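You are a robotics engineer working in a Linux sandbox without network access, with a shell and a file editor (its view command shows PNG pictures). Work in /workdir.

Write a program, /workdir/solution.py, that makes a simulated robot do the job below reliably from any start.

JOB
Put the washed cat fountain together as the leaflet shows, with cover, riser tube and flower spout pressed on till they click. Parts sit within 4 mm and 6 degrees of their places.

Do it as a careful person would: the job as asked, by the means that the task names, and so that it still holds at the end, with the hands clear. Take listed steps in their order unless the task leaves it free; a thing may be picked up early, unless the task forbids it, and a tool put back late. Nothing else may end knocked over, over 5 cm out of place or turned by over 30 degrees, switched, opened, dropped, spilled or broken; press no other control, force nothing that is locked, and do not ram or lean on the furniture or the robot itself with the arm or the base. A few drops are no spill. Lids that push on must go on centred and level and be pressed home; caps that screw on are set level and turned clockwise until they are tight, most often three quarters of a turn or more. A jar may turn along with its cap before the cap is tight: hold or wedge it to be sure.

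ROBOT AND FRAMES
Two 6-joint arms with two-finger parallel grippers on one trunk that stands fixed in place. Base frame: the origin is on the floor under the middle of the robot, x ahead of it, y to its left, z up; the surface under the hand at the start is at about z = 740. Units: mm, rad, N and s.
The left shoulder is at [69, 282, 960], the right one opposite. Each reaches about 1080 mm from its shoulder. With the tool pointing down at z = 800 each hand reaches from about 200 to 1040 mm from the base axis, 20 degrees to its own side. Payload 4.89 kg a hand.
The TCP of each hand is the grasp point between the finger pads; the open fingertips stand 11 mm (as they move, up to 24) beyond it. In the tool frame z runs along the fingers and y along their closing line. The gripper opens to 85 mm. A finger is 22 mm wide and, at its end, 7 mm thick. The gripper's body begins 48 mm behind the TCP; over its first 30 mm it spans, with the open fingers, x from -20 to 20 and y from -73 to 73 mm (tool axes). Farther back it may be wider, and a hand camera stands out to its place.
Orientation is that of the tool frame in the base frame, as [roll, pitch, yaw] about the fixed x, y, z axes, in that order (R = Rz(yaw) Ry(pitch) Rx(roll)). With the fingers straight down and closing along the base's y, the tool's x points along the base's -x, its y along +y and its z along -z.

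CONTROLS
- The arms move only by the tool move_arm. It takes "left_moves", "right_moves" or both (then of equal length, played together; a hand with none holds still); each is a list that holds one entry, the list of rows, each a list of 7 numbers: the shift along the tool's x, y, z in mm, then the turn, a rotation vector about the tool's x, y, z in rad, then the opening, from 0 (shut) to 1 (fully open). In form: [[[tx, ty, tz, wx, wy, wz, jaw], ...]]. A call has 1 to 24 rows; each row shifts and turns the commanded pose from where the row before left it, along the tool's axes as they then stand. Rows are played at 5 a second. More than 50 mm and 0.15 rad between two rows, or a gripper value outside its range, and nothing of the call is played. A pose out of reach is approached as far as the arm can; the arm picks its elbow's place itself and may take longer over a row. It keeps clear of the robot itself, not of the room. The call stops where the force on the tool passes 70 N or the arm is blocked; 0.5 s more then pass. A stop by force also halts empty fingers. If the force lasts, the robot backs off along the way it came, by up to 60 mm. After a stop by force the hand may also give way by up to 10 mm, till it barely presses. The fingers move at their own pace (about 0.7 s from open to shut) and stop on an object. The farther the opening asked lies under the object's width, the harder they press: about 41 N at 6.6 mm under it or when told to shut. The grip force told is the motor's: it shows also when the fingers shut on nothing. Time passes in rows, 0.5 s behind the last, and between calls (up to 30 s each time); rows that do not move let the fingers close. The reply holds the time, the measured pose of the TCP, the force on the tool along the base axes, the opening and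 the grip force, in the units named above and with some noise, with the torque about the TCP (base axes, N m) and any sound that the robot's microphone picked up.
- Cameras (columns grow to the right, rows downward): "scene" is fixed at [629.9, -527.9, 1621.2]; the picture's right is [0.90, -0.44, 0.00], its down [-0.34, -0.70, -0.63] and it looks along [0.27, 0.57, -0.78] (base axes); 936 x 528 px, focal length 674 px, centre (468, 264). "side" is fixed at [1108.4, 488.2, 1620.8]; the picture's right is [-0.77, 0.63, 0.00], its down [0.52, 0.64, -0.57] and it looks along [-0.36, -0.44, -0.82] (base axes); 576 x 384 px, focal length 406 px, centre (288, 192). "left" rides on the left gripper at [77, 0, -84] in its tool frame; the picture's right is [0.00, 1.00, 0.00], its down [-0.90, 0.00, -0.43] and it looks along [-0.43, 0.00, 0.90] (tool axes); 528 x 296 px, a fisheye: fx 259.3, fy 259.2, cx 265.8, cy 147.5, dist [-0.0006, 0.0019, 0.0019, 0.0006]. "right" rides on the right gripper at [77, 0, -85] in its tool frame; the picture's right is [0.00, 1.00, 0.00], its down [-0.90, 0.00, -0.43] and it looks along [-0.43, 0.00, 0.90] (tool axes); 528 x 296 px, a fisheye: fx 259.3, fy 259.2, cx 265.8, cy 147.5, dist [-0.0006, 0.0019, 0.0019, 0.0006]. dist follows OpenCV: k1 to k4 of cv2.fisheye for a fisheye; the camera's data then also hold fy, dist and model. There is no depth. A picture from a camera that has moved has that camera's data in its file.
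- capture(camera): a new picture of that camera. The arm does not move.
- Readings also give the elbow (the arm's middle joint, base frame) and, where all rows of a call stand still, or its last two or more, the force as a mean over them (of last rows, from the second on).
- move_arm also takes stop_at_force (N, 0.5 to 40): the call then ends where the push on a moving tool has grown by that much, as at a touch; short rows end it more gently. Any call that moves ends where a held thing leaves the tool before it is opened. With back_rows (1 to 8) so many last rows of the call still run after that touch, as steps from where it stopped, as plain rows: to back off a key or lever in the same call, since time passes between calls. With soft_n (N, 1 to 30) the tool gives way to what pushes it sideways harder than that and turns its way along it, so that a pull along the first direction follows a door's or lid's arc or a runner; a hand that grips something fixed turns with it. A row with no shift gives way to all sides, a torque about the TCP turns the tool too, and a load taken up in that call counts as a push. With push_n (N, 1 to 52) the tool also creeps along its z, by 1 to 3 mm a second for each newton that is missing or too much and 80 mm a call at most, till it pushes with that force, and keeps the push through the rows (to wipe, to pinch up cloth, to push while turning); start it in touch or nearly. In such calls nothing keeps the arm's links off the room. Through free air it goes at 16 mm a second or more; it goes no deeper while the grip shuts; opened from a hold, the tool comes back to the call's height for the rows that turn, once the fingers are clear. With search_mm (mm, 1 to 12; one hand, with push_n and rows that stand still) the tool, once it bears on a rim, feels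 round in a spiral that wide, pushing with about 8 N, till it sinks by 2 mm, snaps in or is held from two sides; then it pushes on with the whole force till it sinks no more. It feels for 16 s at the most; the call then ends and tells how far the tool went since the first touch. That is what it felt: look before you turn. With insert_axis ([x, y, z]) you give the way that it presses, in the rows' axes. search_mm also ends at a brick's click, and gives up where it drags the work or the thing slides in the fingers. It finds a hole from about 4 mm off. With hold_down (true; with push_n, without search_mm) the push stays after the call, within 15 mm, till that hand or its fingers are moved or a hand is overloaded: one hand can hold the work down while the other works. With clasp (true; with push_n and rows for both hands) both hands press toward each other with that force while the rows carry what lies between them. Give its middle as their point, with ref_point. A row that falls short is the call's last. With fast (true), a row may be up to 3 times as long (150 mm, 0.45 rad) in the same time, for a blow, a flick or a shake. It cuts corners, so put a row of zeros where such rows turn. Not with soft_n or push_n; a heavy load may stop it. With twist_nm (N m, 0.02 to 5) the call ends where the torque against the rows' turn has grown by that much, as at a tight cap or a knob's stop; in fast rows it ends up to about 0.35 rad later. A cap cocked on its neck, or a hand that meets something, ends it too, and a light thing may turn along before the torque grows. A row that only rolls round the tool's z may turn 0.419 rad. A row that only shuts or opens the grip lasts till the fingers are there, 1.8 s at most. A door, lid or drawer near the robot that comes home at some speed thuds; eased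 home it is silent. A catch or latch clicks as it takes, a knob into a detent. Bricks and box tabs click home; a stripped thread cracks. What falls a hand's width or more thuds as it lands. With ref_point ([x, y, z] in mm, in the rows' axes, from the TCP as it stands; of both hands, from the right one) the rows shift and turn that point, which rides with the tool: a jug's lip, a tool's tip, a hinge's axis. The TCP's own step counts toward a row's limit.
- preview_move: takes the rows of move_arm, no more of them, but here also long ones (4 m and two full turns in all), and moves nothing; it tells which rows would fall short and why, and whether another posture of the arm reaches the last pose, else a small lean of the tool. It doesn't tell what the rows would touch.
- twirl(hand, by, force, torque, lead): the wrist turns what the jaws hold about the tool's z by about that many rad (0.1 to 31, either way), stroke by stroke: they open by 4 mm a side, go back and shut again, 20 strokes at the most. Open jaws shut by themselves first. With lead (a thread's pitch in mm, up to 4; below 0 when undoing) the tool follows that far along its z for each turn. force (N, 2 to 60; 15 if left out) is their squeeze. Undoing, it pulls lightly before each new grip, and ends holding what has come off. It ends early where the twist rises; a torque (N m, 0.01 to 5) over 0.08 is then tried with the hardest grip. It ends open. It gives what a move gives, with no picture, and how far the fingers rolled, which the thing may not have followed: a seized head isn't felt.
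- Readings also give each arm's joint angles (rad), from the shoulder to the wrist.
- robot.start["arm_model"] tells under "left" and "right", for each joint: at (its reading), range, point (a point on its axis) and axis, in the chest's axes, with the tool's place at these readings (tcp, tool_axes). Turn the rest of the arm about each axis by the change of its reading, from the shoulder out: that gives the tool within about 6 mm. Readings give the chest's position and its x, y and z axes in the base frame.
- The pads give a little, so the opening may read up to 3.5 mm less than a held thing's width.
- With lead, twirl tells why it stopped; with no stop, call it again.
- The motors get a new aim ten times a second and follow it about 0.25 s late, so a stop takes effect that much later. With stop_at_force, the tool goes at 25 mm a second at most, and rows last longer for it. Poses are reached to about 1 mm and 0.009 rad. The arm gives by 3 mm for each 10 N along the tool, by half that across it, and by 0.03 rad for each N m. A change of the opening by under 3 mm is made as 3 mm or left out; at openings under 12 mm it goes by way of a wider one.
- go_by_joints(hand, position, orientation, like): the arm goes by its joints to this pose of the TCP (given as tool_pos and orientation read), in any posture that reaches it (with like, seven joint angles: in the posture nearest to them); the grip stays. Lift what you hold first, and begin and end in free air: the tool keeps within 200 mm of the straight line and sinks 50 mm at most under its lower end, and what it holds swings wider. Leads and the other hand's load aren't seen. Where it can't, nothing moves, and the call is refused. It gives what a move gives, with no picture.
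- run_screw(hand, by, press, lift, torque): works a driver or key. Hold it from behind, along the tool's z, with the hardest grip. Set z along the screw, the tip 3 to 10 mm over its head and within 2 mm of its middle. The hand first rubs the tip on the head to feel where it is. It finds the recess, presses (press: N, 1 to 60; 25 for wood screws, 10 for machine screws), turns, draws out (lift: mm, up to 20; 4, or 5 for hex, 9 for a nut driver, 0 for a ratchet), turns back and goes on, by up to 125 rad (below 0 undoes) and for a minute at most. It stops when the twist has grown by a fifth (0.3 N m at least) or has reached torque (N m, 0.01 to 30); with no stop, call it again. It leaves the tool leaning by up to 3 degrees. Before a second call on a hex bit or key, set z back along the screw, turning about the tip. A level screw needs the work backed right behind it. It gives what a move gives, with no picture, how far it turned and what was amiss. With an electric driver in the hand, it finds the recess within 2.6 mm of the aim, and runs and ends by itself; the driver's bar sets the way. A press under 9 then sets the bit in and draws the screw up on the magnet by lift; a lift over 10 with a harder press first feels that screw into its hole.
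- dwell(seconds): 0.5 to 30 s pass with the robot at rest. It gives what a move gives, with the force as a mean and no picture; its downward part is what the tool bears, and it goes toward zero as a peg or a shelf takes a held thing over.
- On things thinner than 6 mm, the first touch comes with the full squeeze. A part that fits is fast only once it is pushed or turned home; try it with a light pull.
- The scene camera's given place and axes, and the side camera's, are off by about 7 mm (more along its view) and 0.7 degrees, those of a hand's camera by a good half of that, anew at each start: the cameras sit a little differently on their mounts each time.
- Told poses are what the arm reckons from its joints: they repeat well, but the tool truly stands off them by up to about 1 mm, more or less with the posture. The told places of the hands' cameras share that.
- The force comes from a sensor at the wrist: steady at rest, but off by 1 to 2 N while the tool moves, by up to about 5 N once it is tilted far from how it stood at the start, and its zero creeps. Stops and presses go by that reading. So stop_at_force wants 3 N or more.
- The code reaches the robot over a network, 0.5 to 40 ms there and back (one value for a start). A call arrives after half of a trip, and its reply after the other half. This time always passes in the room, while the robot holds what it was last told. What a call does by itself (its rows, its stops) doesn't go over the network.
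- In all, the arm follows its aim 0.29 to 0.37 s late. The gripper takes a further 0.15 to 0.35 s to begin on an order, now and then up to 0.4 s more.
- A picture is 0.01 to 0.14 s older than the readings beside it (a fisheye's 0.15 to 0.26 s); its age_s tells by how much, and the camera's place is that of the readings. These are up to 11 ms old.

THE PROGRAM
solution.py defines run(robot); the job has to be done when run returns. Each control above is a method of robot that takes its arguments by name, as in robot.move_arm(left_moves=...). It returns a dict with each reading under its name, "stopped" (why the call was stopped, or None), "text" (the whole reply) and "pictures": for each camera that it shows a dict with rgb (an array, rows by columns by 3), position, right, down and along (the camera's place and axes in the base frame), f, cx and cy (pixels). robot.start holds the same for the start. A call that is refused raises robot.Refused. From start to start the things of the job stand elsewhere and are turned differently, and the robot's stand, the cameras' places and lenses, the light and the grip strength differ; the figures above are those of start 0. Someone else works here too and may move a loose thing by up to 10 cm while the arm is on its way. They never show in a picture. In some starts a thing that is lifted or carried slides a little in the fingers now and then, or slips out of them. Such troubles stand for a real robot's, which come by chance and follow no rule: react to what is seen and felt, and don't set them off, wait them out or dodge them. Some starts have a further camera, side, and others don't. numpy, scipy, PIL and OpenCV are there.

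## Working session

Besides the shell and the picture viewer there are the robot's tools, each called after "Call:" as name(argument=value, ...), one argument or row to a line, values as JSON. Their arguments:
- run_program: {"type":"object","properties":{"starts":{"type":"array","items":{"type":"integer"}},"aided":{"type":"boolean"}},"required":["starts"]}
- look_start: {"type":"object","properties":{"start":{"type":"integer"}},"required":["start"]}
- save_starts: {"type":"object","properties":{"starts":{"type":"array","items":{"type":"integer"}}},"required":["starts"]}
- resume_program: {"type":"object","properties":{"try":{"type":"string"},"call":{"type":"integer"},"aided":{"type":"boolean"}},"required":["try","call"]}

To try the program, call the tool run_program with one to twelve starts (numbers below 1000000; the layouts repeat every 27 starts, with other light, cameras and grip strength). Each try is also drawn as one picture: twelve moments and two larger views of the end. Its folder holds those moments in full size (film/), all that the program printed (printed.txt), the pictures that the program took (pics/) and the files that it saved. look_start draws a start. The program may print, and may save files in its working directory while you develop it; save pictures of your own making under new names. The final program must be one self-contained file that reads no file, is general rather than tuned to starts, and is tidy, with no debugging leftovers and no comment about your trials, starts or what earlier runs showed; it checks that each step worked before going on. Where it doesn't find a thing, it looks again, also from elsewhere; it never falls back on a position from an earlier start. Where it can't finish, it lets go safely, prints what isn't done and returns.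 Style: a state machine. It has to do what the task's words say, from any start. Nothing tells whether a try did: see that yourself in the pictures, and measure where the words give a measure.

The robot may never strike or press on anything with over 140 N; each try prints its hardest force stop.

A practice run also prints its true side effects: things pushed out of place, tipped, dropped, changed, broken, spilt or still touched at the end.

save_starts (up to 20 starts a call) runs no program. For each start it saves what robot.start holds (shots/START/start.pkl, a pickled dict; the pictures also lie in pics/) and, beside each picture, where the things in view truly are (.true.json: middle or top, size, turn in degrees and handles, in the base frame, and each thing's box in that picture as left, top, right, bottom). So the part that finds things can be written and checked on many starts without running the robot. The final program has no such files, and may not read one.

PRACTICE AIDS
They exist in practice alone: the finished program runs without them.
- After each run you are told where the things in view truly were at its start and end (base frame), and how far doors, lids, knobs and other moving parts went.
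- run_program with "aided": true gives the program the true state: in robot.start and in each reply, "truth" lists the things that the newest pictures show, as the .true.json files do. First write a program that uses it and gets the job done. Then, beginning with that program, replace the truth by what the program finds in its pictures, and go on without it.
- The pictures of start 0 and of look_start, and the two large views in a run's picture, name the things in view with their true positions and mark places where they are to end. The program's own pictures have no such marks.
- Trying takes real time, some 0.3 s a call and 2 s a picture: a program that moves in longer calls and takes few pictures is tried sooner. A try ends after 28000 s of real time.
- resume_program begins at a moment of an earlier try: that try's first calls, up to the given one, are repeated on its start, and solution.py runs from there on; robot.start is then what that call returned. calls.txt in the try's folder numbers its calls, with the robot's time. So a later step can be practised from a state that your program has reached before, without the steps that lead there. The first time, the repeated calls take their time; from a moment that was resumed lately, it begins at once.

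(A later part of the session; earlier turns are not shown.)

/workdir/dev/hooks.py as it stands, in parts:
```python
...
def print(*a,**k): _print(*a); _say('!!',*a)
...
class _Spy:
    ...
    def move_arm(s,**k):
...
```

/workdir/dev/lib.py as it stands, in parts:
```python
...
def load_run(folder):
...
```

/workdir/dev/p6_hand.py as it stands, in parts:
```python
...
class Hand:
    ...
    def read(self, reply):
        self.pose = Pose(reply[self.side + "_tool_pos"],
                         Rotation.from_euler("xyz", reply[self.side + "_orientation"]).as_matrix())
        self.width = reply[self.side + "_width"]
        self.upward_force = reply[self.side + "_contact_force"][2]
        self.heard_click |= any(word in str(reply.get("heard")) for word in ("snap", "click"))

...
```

```bash
cd /workdir/dev; sed -n '/^CARRY .riser/,$p' ../runs/028_start18/log.txt | head -16 | cut -c1-520; echo; sed -n '/^SET_ASIDE .imp/,$p' ../runs/028_start8/log.txt | head -9 | cut -c1-620; grep -B2 'recover: the left' ../runs/028_start2/log.txt ../runs/028_start14/log.txt -h | cut -c1-420
```

```text
CARRY [riser tube] t=232 real 565 left [772.2 227.1 856.8  45.2 -22.1]
      move t=236.9 23 {} p [717.1  32.4 859.1] F [-1.2 -0.7  0.3] w 15.6 []
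!! TEST: opened on the riser tube in carry
      move t=240.1 2 {} p [753.8  -6.3 859.5] F [-1.5 -1.1  0.7] w 0.0 ['stopped in row 2 (left hand): the held thing left the tool; the commanded pose is now the measured one']
!! carry: the riser tube left the fingers
RECOVER [riser tube] t=240 real 585 left [753.8  -6.3 859.5  44.1  67.7]
      move t=241.6 4 {} p [753.8  -6.2 920.3] F [-1.  -1.   0.3] w 0.0 []
      move t=245.3 2 {} p [894.3  76.2 884.3] F [348.6 -75.4  96.1] w 28.3 ['the left forearm leant on something, up to 179 N', 'heard: snap', 'hardest press of base, trunk or arm so far: 119 N', 'stops so far: 1, the hardest at 489 N', 'stopped in row 1 (left hand): the force on the tool passed its limit at 489 N (the readings are from after the stop); the commanded pose is now the measured one']
    LOSE riser tube
FIND [riser tube] t=245 real 600 left [894.3  76.2 884.3  60.6  82.5]
!! find: row 1 steps farther than a row can; nothing moved
RECOVER [riser tube] t=245 real 607 left [894.3  76.2 884.3  60.6  82.5]
!! recover: row 1 steps farther than a row can; nothing moved
RECOVER [riser tube] t=245 real 607 left [894.3  76.2 884.3  60.6  82.5]
!! recover: row 1 steps farther than a row can; nothing moved
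RECOVER [riser tube] t=245 real 607 left [894.3  76.2 884.3  60.6  82.5]

SET_ASIDE [impeller] t=298 real 691 left [ 770.    13.4  888.3 -172.    13.7]
    in hand True shift [-1.4  1.3 -0.9] turn [-0.   1.2 -3.5] ERR [1.3 0.6 1.6] tilt 90 dyaw -5 NOMINAL [ 2.4  1.2 -0.1] 
      move t=302.6 18 {} p [ 698.2 -154.1  843.3] F [ 0.5  1.7 -3.7] w 17.2 ["left hand out of reach, approached as far as the arm can: row 16 (row 16: the arm would meet the robot's body; short by 5.0 mm and 0.035 rad)"]
      move t=303.4 4 {} p [ 698.4 -153.9  843.2] F [ 0.4  1.9 -3.6] w 17.2 ["left hand out of reach, approached as far as the arm can: row 1 (row 1: the arm would meet the robot's body; short by 19.0 mm and 0.017 rad)"]
!! set_aside: the left arm was held up on its way
RECOVER [impeller] t=303 real 704 left [ 698.4 -153.9  843.2 -145.7  -71.2]
      move t=304.2 5 {} p [ 698.4 -153.9  852.6] F [ 0.5  1.7 -4. ] w 17.2 ["left hand out of reach, approached as far as the arm can: row 1 (row 1: the arm would meet the robot's body; short by 16.0 mm and 0.0 rad)"]
!! recover: the left arm was held up on its way
RECOVER [impeller] t=304 real 705 left [ 698.4 -153.9  852.6 -145.6  -71.2]
RECOVER [flower spout] t=658 real 1695 left [735.1 -84.7 900.1  -5.4  22.9]
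      move t=659.3 3 {} p [735.  -84.8 916.1] F [-0.4 -0.7 -1.4] w 0.0 ['stopped in row 3 (left hand): the held thing left the tool; the commanded pose is now the measured one']
!! recover: the left arm was held up on its way
--
RECOVER [flower spout] t=721 real 1919 left [765.6 -42.6 898.3  -5.9   0. ]
      move t=721.9 3 {} p [766.1 -42.  917.7] F [-0.2  0.1  0.9] w 0.0 ['stopped in row 3 (left hand): the held thing left the tool; the commanded pose is now the measured one']
!! recover: the left arm was held up on its way
```

```bash
cd /workdir; tail -14 runs/028_start18/calls.txt | cut -c1-300; ls runs/028_start18/film; cd dev; python - <<'E'
exec(open('/workdir/dev/t_plan.py').read().split("if __name__")[0])
vs,d=load_run('028_start18'); print(d['start']['arm_model']['left']); print(d['start']['text'])
E
```

```text
104 219.5 s capture
105 223.5 s move_arm
106 224.6 s move_arm
107 224.6 s capture
108 226.6 s move_arm
109 228.2 s move_arm
110 229.9 s move_arm
111 231.6 s move_arm
112 236.9 s move_arm
113 236.9 s capture
114 238.8 s move_arm
115 240.1 s move_arm
116 241.6 s move_arm
117 245.3 s move_arm
00_0s.png
01_13s.png
02_32s.png
03_46s.png
04_65s.png
05_103s.png
06_128s.png
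07_145s.png
08_174s.png
09_195s.png
10_232s.png
11_247s.png
{'at': [-0.21764, 0.30177, 0.00017, 1.52367, 1.82527, 1.57027, -0.21729], 'range': [[-2.96706, 2.96706], [-1.65806, 1.95477], [0.0, 0.0], [0.03491, 2.86234], [-1.15192, 4.76475], [-2.96706, 2.96706], [-3.05433, 3.05433]], 'point': [[60.0, 420.0, 0.0], [89.8, 285.3, 0.0], [89.8, 285.3, 0.0], [184.8, 440.4, 405.8], [555.3, 522.3, 307.1], [582.7, 398.3, 307.1], [680.3, 419.8, 207.1]], 'axis': [[0.0, 0.0, -1.0], [-0.2159, 0.9764, 0.0], [0.0, 0.0, 0.0], [-0.2159, 0.9764, 0.0], [0.2159, -0.9764, 0.0], [0.9764, 0.2159, -0.0002], [0.0, 0.0006, 1.0]], 'slides': [False, False, False, False, False, False, False], 'tcp': [680.3, 419.8, 65.0], 'tool_axes': [[-1.0, -0.0003, 0.0], [-0.0003, 1.0, -0.0006], [0.0, -0.0006, -1.0]]}
t: 0.0
left_tool_pos: [680.4, 419.6, 1025.1]
left_orientation: [-3.141, 0.0, -3.142]
left_contact_force: [-0.1, 0.1, 0.0]
left_wrist_torque: [-0.02, -0.02, 0.0]
left_width: 85.3
left_finger_force: 0.1
left_joint angles: [-0.218, 0.302, 0.0, 1.524, 1.826, 1.571, -0.218]
left_elbow: [185.0, 439.9, 1366.2]
right_tool_pos: [555.3, -74.5, 1033.2]
right_orientation: [3.14, -0.002, -3.142]
right_contact_force: [0.2, 0.1, 0.0]
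right_wrist_torque: [-0.01, 0.03, -0.01]
right_width: 85.3
right_finger_force: 0.1
right_joint angles: [0.384, 0.26, 0.0, 1.557, 1.815, 1.569, 0.384]
right_elbow: [158.0, -373.1, 1371.1]
chest position: [-0.1, 0.1, 959.8]
chest axes: [[1.0, -0.0002, 0.0], [0.0002, 1.0, 0.0], [0.0, 0.0, 1.0]]
```

View /workdir/runs/028_start18/film.png

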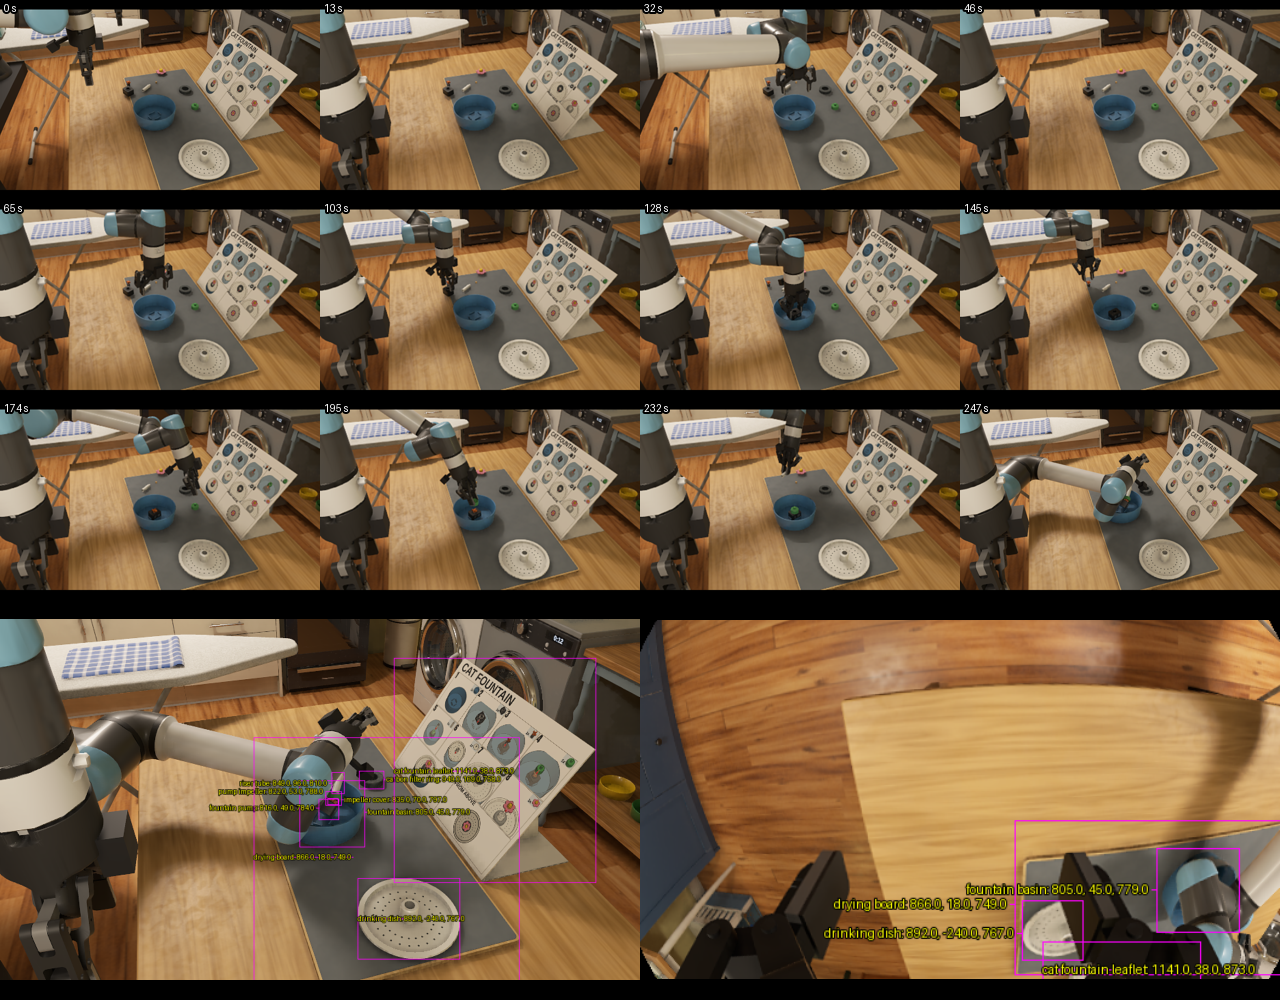

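```bash
cd /workdir; cat > solution.py <<'E'
def run(robot):
    print({k:v for k,v in robot.start.items() if k.startswith(('left_','right_j','right_tool'))})
    print(robot.preview_move(left_moves=[[[0]*6+[1.0]]*2])["text"])
    print(robot.move_arm(left_moves=[[[0]*6+[0.0]]*2])["text"].split('right_tool')[0])
    print(robot.move_arm(left_moves=[[[0]*6+[1.0]]*2])["text"])
E
```

```text
(no output)
```

Call:
resume_program(
  try="028_start18",
  call=116,
  aided=true,
)

```text
start 18: the program ran to its end; ended at 246 s after 3 calls; force stops 1, the hardest at 497 N; side effects: spring basin is still touched; picture: runs/029_start18/film.png
truly, at the start (base frame, mm): fountain basin middle [769.0, 9.0, 779.0], turned -155.0 degrees; fountain pump middle [681.0, 205.0, 764.0], turned -60.0 degrees; pump impeller middle [689.0, 264.0, 765.0], turned -122.0 degrees; drinking dish middle [891.0, -241.0, 767.0], turned -153.0 degrees; carbon filter ring middle [946.0, 168.0, 758.0], turned 42.0 degrees; impeller cover middle [951.0, 36.0, 762.0], turned -76.0 degrees; riser tube middle [770.0, 222.0, 758.0], turned 47.0 degrees; flower spout middle [868.0, 351.0, 763.0], turned -24.0 degrees; drying board middle [864.0, 17.0, 749.0], turned -86.0 degrees
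truly, at the end (base frame, mm): fountain basin middle [907.0, 90.0, 779.0], turned -71.0 degrees; fountain pump middle [956.0, 77.0, 771.0], turned -24.0 degrees; pump impeller middle [956.0, 77.0, 780.0], turned 18.0 degrees; drinking dish middle [896.0, -238.0, 767.0], turned -153.0 degrees; carbon filter ring middle [959.0, 185.0, 758.0], turned 44.0 degrees; impeller cover middle [955.0, 77.0, 795.0], turned 59.0 degrees; riser tube middle [955.0, 77.0, 828.0], turned -10.0 degrees; flower spout middle [874.0, 354.0, 763.0], turned -24.0 degrees; drying board middle [870.0, 19.0, 749.0], turned -86.0 degrees; cat fountain leaflet middle [1141.0, 38.0, 873.0], turned -86.0 degrees
{'left_tool_pos': [753.9, -6.2, 920.3], 'left_orientation': [-3.135, 1.182, -2.365], 'left_contact_force': [-1.0, -1.0, 0.3], 'left_mean force': [-1.1, -0.94, 0.48], 'left_wrist_torque': [0.06, -0.05, 0.01], 'left_width': 0.0, 'left_finger_force': 34.7, 'left_joint angles': [0.66, 0.988, 0.0, 1.161, 2.484, 2.728, 1.211], 'left_elbow': [336.0, 197.0, 1193.9], 'right_tool_pos': [498.3, -449.7, 1068.9], 'right_joint angles': [-0.377, -0.161, 0.0, 1.908, 1.747, 1.571, -0.38]}
every row is in reach
t: 242.7
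left_tool_pos: [753.9, -6.2, 920.2]
left_orientation: [-3.135, 1.182, -2.365]
left_contact_force: [-1.0, -0.8, 0.6]
left_mean force: [-1.0, -1.09, 0.29]
left_wrist_torque: [0.01, 0.0, -0.01]
left_width: 0.0
left_finger_force: 34.8
left_joint angles: [0.66, 0.99, 0.0, 1.161, 2.484, 2.728, 1.211]
left_elbow: [336.0, 197.0, 1193.9]

t: 245.5
left_tool_pos: [907.7, 102.7, 840.8]
left_orientation: [-1.773, 1.005, -0.707]
left_contact_force: [177.5, 14.7, 146.6]
left_mean force: [4.66, -0.33, -4.84]
left_wrist_torque: [-7.17, 6.82, 4.61]
left_width: 20.3
left_finger_force: 0.0
left_joint angles: [0.469, 1.686, 0.0, 0.141, 2.34, 3.011, 1.604]
left_elbow: [433.0, 222.0, 910.9]
right_tool_pos: [489.5, -452.0, 1072.3]
right_orientation: [3.14, 0.01, -3.138]
right_contact_force: [-1.7, -0.8, 1.2]
right_mean force: [0.64, -0.41, -0.15]
right_wrist_torque: [0.08, -0.13, -0.01]
right_width: 85.3
right_finger_force: 0.0
right_joint angles: [-0.379, -0.164, 0.0, 1.909, 1.749, 1.569, -0.382]
right_elbow: [-1.9, -387.9, 1379.2]
left joints allow a turn about the tool's z of: [2.793, -1.571]
the left forearm leant on something, up to 511 N
chest position: [-6.8, -1.7, 959.8]
chest axes: [[1.0, -0.0006, 0.0075], [0.0006, 1.0, 0.0021], [-0.0075, -0.0021, 1.0]]
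heard: snap
hardest press of base, trunk or arm so far: 190 N
stops so far: 1, the hardest at 497 N
stopped in row 1 (left hand): the force on the tool passed its limit at 497 N (the readings are from after the stop); the commanded pose is now the measured one
```

```bash
cd /workdir/dev; ls; wc -l p*.py; cat build.sh; cat ../solution.py | head -80
```

```text
bak26
base0.py
build.sh
crop.py
hooks.py
lg.sh
lib.py
mont.py
p0_head.py
p1_geometry.py
p2_shapes.py
p3_vision.py
p3_vision_b.py
p4_arm.py
p5_world.py
p6_hand.py
p7_plan.py
p8_job.py
solution_017_dev.txt
sub.py
sum.py
t_9.py
t_a.py
t_bias.py
t_cal.py
t_ch.py
t_dims.py
t_events.py
t_find.py
t_flip.py
t_geo.py
t_geo2.py
t_hand.py
t_inhand.py
t_kin.py
t_lf.py
t_lf2.py
t_mc.py
t_panel.py
t_pinch.py
t_plan.py
t_ring.py
t_scores.py
t_seat.py
t_sv.py
t_verify.py
t_worlds.py
    1 p0_head.py
  219 p1_geometry.py
  103 p2_shapes.py
  257 p3_vision.py
   78 p3_vision_b.py
   85 p4_arm.py
  344 p5_world.py
  163 p6_hand.py
  234 p7_plan.py
  395 p8_job.py
 1879 total
#!/bin/bash
cd /workdir
cat dev/p0_*.py dev/p1_*.py dev/p2_*.py dev/p3_vision.py dev/p3_vision_b.py dev/p[4-9]_*.py > solution.py
[ "$1" = final ] || cat dev/hooks.py >> solution.py
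[ -z "$EXTRA" ] || echo "$EXTRA" >> solution.py
python -c "import ast,sys; ast.parse(open('solution.py').read())" && wc -l solution.py
def run(robot):
    print({k:v for k,v in robot.start.items() if k.startswith(('left_','right_j','right_tool'))})
    print(robot.preview_move(left_moves=[[[0]*6+[1.0]]*2])["text"])
    print(robot.move_arm(left_moves=[[[0]*6+[0.0]]*2])["text"].split('right_tool')[0])
    print(robot.move_arm(left_moves=[[[0]*6+[1.0]]*2])["text"])
```

```bash
cd /workdir/dev; cat p0_head.py p1_geometry.py p4_arm.py p6_hand.py
```

```text
"""Put the cat fountain together as its leaflet shows."""
import copy
import math
from dataclasses import dataclass
from functools import cache, cached_property
from itertools import product

import cv2
import numpy as np
from scipy.spatial.transform import Rotation

X, Y, Z = np.eye(3)
TABLE_Z = 740.0
TABLE_AREA = ((330, -700), (1400, 700))
UPRIGHT = (0, 0)                        # as (tilt, spin); see lying()
AT_REST = (3, 3, 0.4, 0.5, 0.5, 8)      # how far a thing on a known floor may be off its guessed pose


# --------------------------------------------------------------------------
# Frames (lengths in mm, angles in degrees unless named otherwise)
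# --------------------------------------------------------------------------

def turn(axis, degrees):
    """Rotation matrix about a unit axis; an array of angles gives a stack of them."""
    return Rotation.from_rotvec(np.multiply.outer(np.radians(degrees), axis)).as_matrix()


def wrap(degrees, period=360.0):
    return (degrees + period / 2) % period - period / 2


def unit(v):
    return v / np.maximum(np.linalg.norm(v, axis=-1, keepdims=True), 1e-9)


def bearing(v):
    return np.degrees(np.arctan2(v[..., 1], v[..., 0]))


def attitude(yaw, pitch):
    """Tool axes with a level closing line. Pitch 0 points straight down; a positive
    pitch swings the fingers toward the yaw direction, away from the hand's camera."""
    return turn(Z, yaw) @ turn(Y, -np.asarray(pitch, float)) @ np.diag([-1.0, 1.0, -1.0])


class Pose:
    """A rigid placement."""

    def __init__(self, p=(0, 0, 0), R=np.eye(3)):
        self.p, self.R = np.array(p, float), np.array(R, float)

    def __matmul__(self, other):
        return Pose(self.apply(other.p), self.R @ other.R)

    def inverse(self):
        return Pose(-self.p @ self.R, self.R.T)

    def apply(self, points):
        return np.asarray(points) @ self.R.T + self.p

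    def local(self, points):
        return (np.asarray(points) - self.p) @ self.R

    def shifted(self, by):
        return Pose(self.p + by, self.R)

    @property
    def axis(self):
        return self.R[:, 2]

    @property
    def tilt(self):
        return math.degrees(math.acos(np.clip(self.R[2, 2], -1, 1)))

    @property
    def yaw(self):
        return float(bearing(self.R[:, 0]))


# --------------------------------------------------------------------------
# Shapes: used to find things in pictures and to keep the arms clear of them
# --------------------------------------------------------------------------

class Section:
    """Flat polygons with their signed distance held in a raster."""

    def __init__(self, polygons, cell=0.25, margin=80.0):
        self.polygons = [np.array(p, float) for p in polygons]
        corners = np.vstack(self.polygons)
        self.cell, self.low, self.high = cell, corners.min(0) - margin, corners.max(0) + margin
        inside = np.zeros(((self.high - self.low) / cell + 2).astype(int)[::-1], np.uint8)
        for polygon in self.polygons:
            cv2.fillPoly(inside, [np.rint((polygon - self.low) / cell).astype(np.int32)], 1)
        self.raster = cell * (cv2.distanceTransform(1 - inside, cv2.DIST_L2, 5)
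                              - cv2.distanceTransform(inside, cv2.DIST_L2, 5) + inside)

    def distance(self, u, v):
        cu, cv = np.clip(u, self.low[0], self.high[0]), np.clip(v, self.low[1], self.high[1])
        d = self.raster[((cv - self.low[1]) / self.cell + 0.5).astype(int),
                        ((cu - self.low[0]) / self.cell + 0.5).astype(int)]
        return np.where(d > 0, np.sqrt(d * d + (u - cu) ** 2 + (v - cv) ** 2), d)


def along_line(a, b, spacing):
    """Evenly spaced points inside a segment, each with the segment's direction."""
    a, b = np.asarray(a, float), np.asarray(b, float)
    n = max(1, round(np.linalg.norm(b - a) / spacing))
    return a + np.outer((np.arange(n) + 0.5) / n, b - a), np.tile(unit(b - a), (n, 1))


class Lathe:
    """A solid turned about z from a closed (radius, height) profile."""

    def __init__(self, colour, profile):
        self.colour, self.profile = colour, np.array(profile, float)
        self.section = Section([self.profile, self.profile * (-1, 1)])
        r, z = self.profile.T
        self.hull = np.vstack([np.c_[r * math.cos(a), r * math.sin(a), z]
                               for a in np.radians(range(0, 360, 15))])

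    def distance(self, points):
        return self.section.distance(np.hypot(points[..., 0], points[..., 1]), points[..., 2])

    def edges(self, eye, spacing):
        """Rims, and the flanks' contour lines as seen from the eye."""
        for (r, z), (r2, z2) in zip(self.profile, np.roll(self.profile, -1, 0)):
            if r > 0:
                a = np.linspace(0, 2 * math.pi, max(12, round(2 * math.pi * r / spacing)), endpoint=False)
                yield (np.c_[r * np.cos(a), r * np.sin(a), np.full_like(a, z)],
                       np.c_[-np.sin(a), np.cos(a), 0 * a])
            if r > 0 and z2 - z > 2:
                cosine = (r + (eye[2] - z) * (r2 - r) / (z2 - z)) / max(math.hypot(*eye[:2]), 1e-6)
                for side in (-1, 1) if abs(cosine) < 1 else ():
                    a = math.atan2(eye[1], eye[0]) + side * math.acos(cosine)
                    out = np.array([math.cos(a), math.sin(a), 0])
                    yield along_line(r * out + z * Z, r2 * out + z2 * Z, spacing)


class Prism:
    """Flat polygons drawn out along z."""

    def __init__(self, colour, polygons, bottom, top, cell=0.25):
        self.colour, self.bottom, self.top = colour, bottom, top
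        self.section = Section(polygons, cell)
        flat = np.vstack(self.section.polygons)
        self.hull = np.vstack([np.c_[flat, np.full(len(flat), z)] for z in (bottom, top)])

    def distance(self, points):
        d = self.section.distance(points[..., 0], points[..., 1])
        h = np.maximum(self.bottom - points[..., 2], points[..., 2] - self.top)
        return np.where((d > 0) & (h > 0), np.hypot(d, h), np.maximum(d, h))

    def edges(self, eye, spacing):
        """Both outlines, and the upright edges that are sharp or form a contour."""
        for polygon in self.section.polygons:
            sides = np.roll(polygon, -1, 0) - polygon
            ends = np.cumsum(np.linalg.norm(sides, axis=1))
            at = np.arange(spacing / 2, ends[-1], spacing)
            k, ways = np.searchsorted(ends, at), unit(sides)
            flat = polygon[k] + sides[k] - (ends[k] - at)[:, None] * ways[k]
            for z in (self.bottom, self.top):
                yield np.c_[flat, np.full(len(k), z)], np.c_[ways[k], np.zeros(len(k))]
            facing = np.sum((eye[:2] - polygon) * ways[:, ::-1] * (1, -1), 1) > 0
            sharp = np.sum(ways * np.roll(ways, 1, 0), 1) < 0.6
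            for corner in polygon[sharp | (facing != np.roll(facing, 1))]:
                yield along_line((*corner, self.bottom), (*corner, self.top), spacing)


class Shape:
    """A thing made of solids, with its origin under its middle and z up."""

    def __init__(self, *solids):
        self.solids = solids
        self.hull = np.vstack([s.hull for s in solids])
        self.middle = (self.hull.min(0) + self.hull.max(0)) / 2
        self.radius = np.linalg.norm(self.hull - self.middle, axis=1).max()
        self.height = self.hull[:, 2].max()
        self.round = all(isinstance(s, Lathe) for s in solids)

    def distance(self, points):
        return np.min([s.distance(points) for s in self.solids], 0)

    def first_hit(self, eye, through, step=0.8):
        """For rays from the eye: how far past each point the shape is first met, and which solid."""
        way = unit(through - eye)
        nearest = np.sum((self.middle - through) * way, 1)
        travel = nearest - self.radius
        solid = np.full(len(through), -1)
        live = np.arange(len(through))
        while len(live):
            d = np.array([s.distance(through[live] + travel[live, None] * way[live]) for s in self.solids])
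            hit = d.min(0) < -0.1
            solid[live[hit]] = d.argmin(0)[hit]
            travel[live[~hit]] += np.maximum(d.min(0)[~hit], step)
            live = live[~hit & (travel[live] < nearest[live] + self.radius)]
        return np.where(solid >= 0, travel, np.inf), solid


def lying(yaw, tilt, spin):
    """The axes of a thing that is spun about its own z, then tipped toward the yaw direction."""
    return turn(Z, yaw) @ turn(Y, tilt) @ turn(Z, spin)


def resting(shape, R, xy, floor):
    """The pose of a shape, turned by R, that touches a floor with its middle over xy."""
    middle = R @ shape.middle
    return Pose((xy[0] - middle[0], xy[1] - middle[1], floor - (shape.hull @ R[2]).min()), R)


def rectangle(length, width, corner=0.0, centre=(0, 0)):
    """An anticlockwise rectangle with rounded corners."""
    angles = np.radians(np.linspace(0, 90, 6) if corner else [45])
    return np.array([(centre[0] + sx * (length / 2 - corner) + corner * math.cos(a + k * math.pi / 2),
                      centre[1] + sy * (width / 2 - corner) + corner * math.sin(a + k * math.pi / 2))
                     for k, (sx, sy) in enumerate(((1, 1), (-1, 1), (-1, -1), (1, -1))) for a in angles])


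def repeated(points, times):
    """Flat points repeated evenly round the origin."""
    return np.vstack([np.array(points) @ turn(Z, 360 * k / times)[:2, :2].T for k in range(times)])


# --------------------------------------------------------------------------
# Arms
# --------------------------------------------------------------------------

def tip_reach(width):
    """How far the fingertips stand beyond the TCP at an opening."""
    return 24.0 - 13.0 * (np.clip(width, 0, 85) / 85.0) ** 2.2


class Linkage:
    """Closed-form elbow-up kinematics of one arm, sized from the robot's own arm model."""

    def __init__(self, model, chest):
        point, axis = np.array(model["point"]), np.array(model["axis"])
        across = axis[1]

        def in_plane(v):
            return np.linalg.norm(v - (v @ across) * across)

        self.shoulder = point[0] + chest
        self.upper, self.fore = in_plane(point[3] - point[1]), in_plane(point[4] - point[3])
        self.upper_offset, self.wrist_offset = (point[[1, 5]] - point[0]) @ across
        self.wrist = (point[6] - point[5]) @ axis[5] * np.sign(axis[5] @ (point[6] - point[5]))
        self.tool = (np.array(model["tcp"]) - point[5]) @ np.array(model["tool_axes"])[2]
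        self.roll_limit = math.degrees(min(np.abs(model["range"][6])))

    def solve(self, p, R):
        """For stacked tool poses: the slack in reach, the wrist's roll and points along the links."""
        z = R[:, :, 2]
        centre = p - self.tool * z
        out = centre - self.shoulder
        heading = np.radians(bearing(out)) - np.arcsin(np.clip(self.wrist_offset / np.hypot(*out[:, :2].T), -1, 1))
        ahead = np.c_[np.cos(heading), np.sin(heading), 0 * heading]
        across = np.cross(Z, ahead)
        link = unit(np.cross(z, across))
        wrist = centre - self.wrist * link
        forward, up = np.sum((wrist - self.shoulder) * ahead, 1), wrist[:, 2] - self.shoulder[2]
        span = np.hypot(forward, up)
        rise = np.arctan2(up, forward) + np.arccos(np.clip(
            (span ** 2 + self.upper ** 2 - self.fore ** 2) / (2 * span * self.upper), -1, 1))
        elbow = self.shoulder + self.upper * (np.cos(rise)[:, None] * ahead + np.sin(rise)[:, None] * Z)
        roll = np.degrees(np.arctan2(np.sum(link * R[:, :, 1], 1), -np.sum(link * R[:, :, 0], 1)))
        upper_side = self.upper_offset * across
        joints = np.stack([self.shoulder + upper_side, elbow + upper_side, elbow,
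                           wrist - self.wrist_offset * across, wrist, centre], 1)
        return self.upper + self.fore - span, roll, joints

    def body(self, p, R):
        """Spheres (x, y, z, radius) over the links, for stacked tool poses."""
        shoulder, elbow_side, elbow, forearm_end, wrist, centre = self.solve(p, R)[2].transpose(1, 0, 2)
        links = ((shoulder, elbow_side, 10, 56), (elbow_side + 0.15 * (elbow_side - elbow), elbow, 4, 64),
                 (elbow, forearm_end, 10, 46), (forearm_end + 0.2 * (forearm_end - wrist), wrist, 5, 48),
                 (wrist + 0.25 * (wrist - centre), centre, 3, 48),
                 (centre - 25 * R[:, :, 2], p - 150 * R[:, :, 2], 4, 44))
        return np.concatenate([np.dstack([np.linspace(a, b, n, axis=1), np.full((len(p), n), r)])
                               for a, b, n, r in links], 1)


def finger_spheres(width):
    """Spheres (x, y, z, radius) over both fingers, in the tool's axes."""
    tip, half = tip_reach(width), width / 2
    one = [(x, half + 3.5, tip - 2.8 - back, 3.5) for x in np.linspace(-8, 8, 5) for back in np.arange(0, 34, 4.5)]
    one += [(x, half + 8, tip - back, 6) for x in (-4, 4) for back in (12, 20, 28)]
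    knuckle = np.array([half + 12, tip - 44])
    outer = np.array([half + 21, tip - 57])
    for a, b, r in ((knuckle, (13, -78), 10), (outer, (44 + 0.3 * half, -82), 13)):
        one += [(x, *q, r) for q in np.linspace(a, b, 4) for x in (-9, 9)]
    return np.vstack([one, np.array(one) * (1, -1, 1, 1)])


PALM_SPHERES = np.array(
    [(0, y, -88, 32) for y in (-14, 14)] + [(0, 0, z, 41) for z in (-110, -135)]
    + [(-42, y, z, 19) for y in (-10, 10) for z in (-108, -130)])
BODY_SPHERES = np.vstack([PALM_SPHERES, (83, 0, -97, 24), (64, 0, -116, 11), (48, 0, -128, 11)])
CAMERA_AT = np.array([77.0, 0.0, -84.0])
CAMERA_AIM = unit(np.array([-0.36, 0.0, 0.93]))
FULL_OPENING = 85.0


def carried(spheres, p, R):
    """Spheres given in the tool's axes, placed at stacked tool poses."""
    centres = p[:, None] + spheres[:, :3] @ R.transpose(0, 2, 1)
    return np.dstack([centres, np.broadcast_to(spheres[:, 3], centres.shape[:2])])


# --------------------------------------------------------------------------
# Hands. A stance is (x, y, z, yaw, pitch) of the tool; see attitude().
# --------------------------------------------------------------------------

class Setback(Exception):
    """A step did not go as planned."""


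def tool_poses(stances):
    return stances[..., :3], attitude(stances[..., 3], stances[..., 4])


def stances_of(p, R):
    """The stances nearest to some tool poses."""
    yaw = bearing(R[..., 1]) - 90
    ahead = np.sum(turn(Z, yaw)[..., 0] * R[..., 2], -1)
    return np.concatenate([p, np.stack([yaw, np.degrees(np.arctan2(ahead, -R[..., 2, 2]))], -1)], -1)


def raised(stances, by):
    return stances + np.array([0, 0, by, 0, 0])


def in_steps(waypoints, stride, swing):
    """Stances along a path, at most stride mm and swing degrees apart."""
    steps = [np.zeros((0, 5))]
    for a, b in zip(waypoints, waypoints[1:]):
        count = math.ceil(max(np.linalg.norm(b[:3] - a[:3]) / stride, np.linalg.norm(b[3:] - a[3:]) / swing, 1))
        steps.append(np.linspace(a, b, count + 1)[1:])
    return np.vstack(steps)


@dataclass
class Load:
    """A part between the fingers, with its pose in the tool's axes."""
    part: Part
    pose: Pose
    width: float
    misses: int = 0         # how often something has gone wrong with this hold

    def spheres(self):
        shape = self.part.shape
        cell = shape.radius / 6
        cloud = shape.middle + cell * (np.indices((13, 13, 13)).reshape(3, -1).T - 6)
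        cloud = cloud[shape.distance(cloud) < 0.6 * cell]
        return np.c_[self.pose.apply(cloud), np.full(len(cloud), 0.3 * cell)]


class Hand:
    """One arm with its gripper and its camera."""

    def __init__(self, robot, side):
        self.robot, self.side = robot, side
        self.linkage = Linkage(robot.start["arm_model"][side], np.array(robot.start["chest position"]))
        self.outward = np.sign(self.linkage.shoulder[1])
        self.mount = Mount()
        self.opening = FULL_OPENING
        self.load = None
        self.heard_click = False
        self.read(robot.start)
        self.idle_force = self.upward_force

    def read(self, reply):
        self.pose = Pose(reply[self.side + "_tool_pos"],
                         Rotation.from_euler("xyz", reply[self.side + "_orientation"]).as_matrix())
        self.width = reply[self.side + "_width"]
        self.upward_force = reply[self.side + "_contact_force"][2]
        self.heard_click |= any(word in str(reply.get("heard")) for word in ("snap", "click"))

    @property
    def stance(self):
        return self.unwound(stances_of(self.pose.p, self.pose.R))

    def unwound(self, stance):
        """The same stance with its yaw counted the way the wrist rolls."""
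        roll = self.linkage.solve(*tool_poses(stance[None]))[1][0]
        near = bearing(stance[:2] - self.linkage.shoulder[:2]) - roll
        return np.r_[stance[:3], near + wrap(stance[3] - near), stance[4]]

    def slack(self, stances):
        """How far (mm or degrees) the stances stay inside the arm's reach and the wrist's roll."""
        reach, roll, _ = self.linkage.solve(*tool_poses(stances))
        return np.minimum(reach, self.linkage.roll_limit - np.abs(roll)) - 8

    def spheres(self, stances, opening, load=None):
        """Spheres over the arm, the hand and a load, the bulkier ones with a margin."""
        p, R = tool_poses(stances)
        riding = [finger_spheres(opening), BODY_SPHERES + (0, 0, 0, 3)] + ([load.spheres()] if load else [])
        return np.concatenate([carried(np.vstack(riding), p, R), self.linkage.body(p, R) + (0, 0, 0, 12)], 1)

    def send(self, rows, **options):
        """Play rows of (shift, turn) at the present opening; tells whether something ended them early."""
        rows = [[*map(float, row), self.opening / FULL_OPENING] for row in rows]
        for first in range(0, len(rows), 24):
            reply = self.robot.move_arm(**{self.side + "_moves": [rows[first:first + 24]]}, **options)
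            self.read(reply)
            if self.load and self.width < self.load.width - 6:
                raise Setback(f"the {self.load.part.name} left the fingers")
            if reply["stopped"]:
                return True
        return False

    def rows_to(self, waypoints, stride, swing):
        rows, before = [], self.pose
        for p, R in zip(*tool_poses(in_steps([self.stance, *waypoints], stride, swing))):
            rows.append(np.r_[before.local(p), Rotation.from_matrix(before.R.T @ R).as_rotvec()])
            before = Pose(p, R)
        return rows

    def move(self, *waypoints):
        """Go through free air and come to rest."""
        stride, swing = (28, 6) if self.load else (42, 8)
        stopped = self.send(self.rows_to(waypoints, stride, swing) + [np.zeros(6)] * 2)
        if stopped or np.linalg.norm(self.pose.p - waypoints[-1][:3]) > 15:
            raise Setback(f"the {self.side} arm was held up on its way")

    def feel(self, stance, force=5.0):
        """Go slowly to a stance, or till the hand touches something; tells whether it did."""
        self.idle_force = self.upward_force
        return self.send(self.rows_to([stance], 4.5, 2), stop_at_force=force)

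    def push_down(self, force, rows=6, **options):
        """Press with a force over what the wrist read before it last felt its way."""
        return self.send([np.zeros(6)] * rows, push_n=float(np.clip(force + self.idle_force, 1, 52)),
                         insert_axis=[float(v) for v in -self.pose.R[2]], **options)

    def feel_for_hole(self):
        """Rub the held part round on what it bears on; tells whether it sank in or is held from two sides."""
        return self.push_down(10, search_mm=5)

    def ease_off(self):
        self.push_down(1.5, rows=5)

    def wait(self):
        self.send([np.zeros(6)] * 2)

    def set_fingers(self, opening):
        self.opening = float(np.clip(opening, 0, FULL_OPENING))
        self.wait()

    def look(self):
        picture = self.robot.capture(camera=self.side)["pictures"][self.side]
        own = np.vstack([finger_spheres(self.width), PALM_SPHERES])
        load = (self.load.part.shape, self.pose @ self.load.pose) if self.load else None
        return View(picture, self.mount, carried(own, self.pose.p[None], self.pose.R[None])[0], load)

    def measure_load(self, view):
        """Correct how the held part sits between the fingers, where it may have sunk or swung."""
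        load, views, axes = self.load, [view.without_load()], self.pose.R
        shape, pose, hinge = load.part.shape, self.pose @ load.pose, axes[:, 1]
        match = fit(shape, pose, views, (0.7, 0.4, 0.7, 0.4, 2, 2), axes, reaches=(4, 3, 2))
        pads = self.pose.apply(0.6 * tip_reach(load.width) * Z)
        guesses = [Pose(pads - sunk * Z, turn(hinge, swing)) @ Pose(-pads) @ pose
                   for swing in (0, -7, 7, -15, 15) for sunk in (-6, -2, 2, 6, 10)]
        guess = search(shape, guesses, views, square_of_shifts(2, 0.5, np.cross(hinge, Z), Z))[0][1]
        slid = fit(shape, guess, views, (0.7, 0.4, 0.7, 0.4, 3, 2), axes, reaches=(4, 3, 2))
        if slid.score > match.score + 0.05 and slid.evidence > match.evidence + 5:
            match = slid
        if match.score > 0.6 * load.part.likely:
            load.pose = self.pose.inverse() @ match.pose
        return match.score > 0.6 * load.part.likely
```

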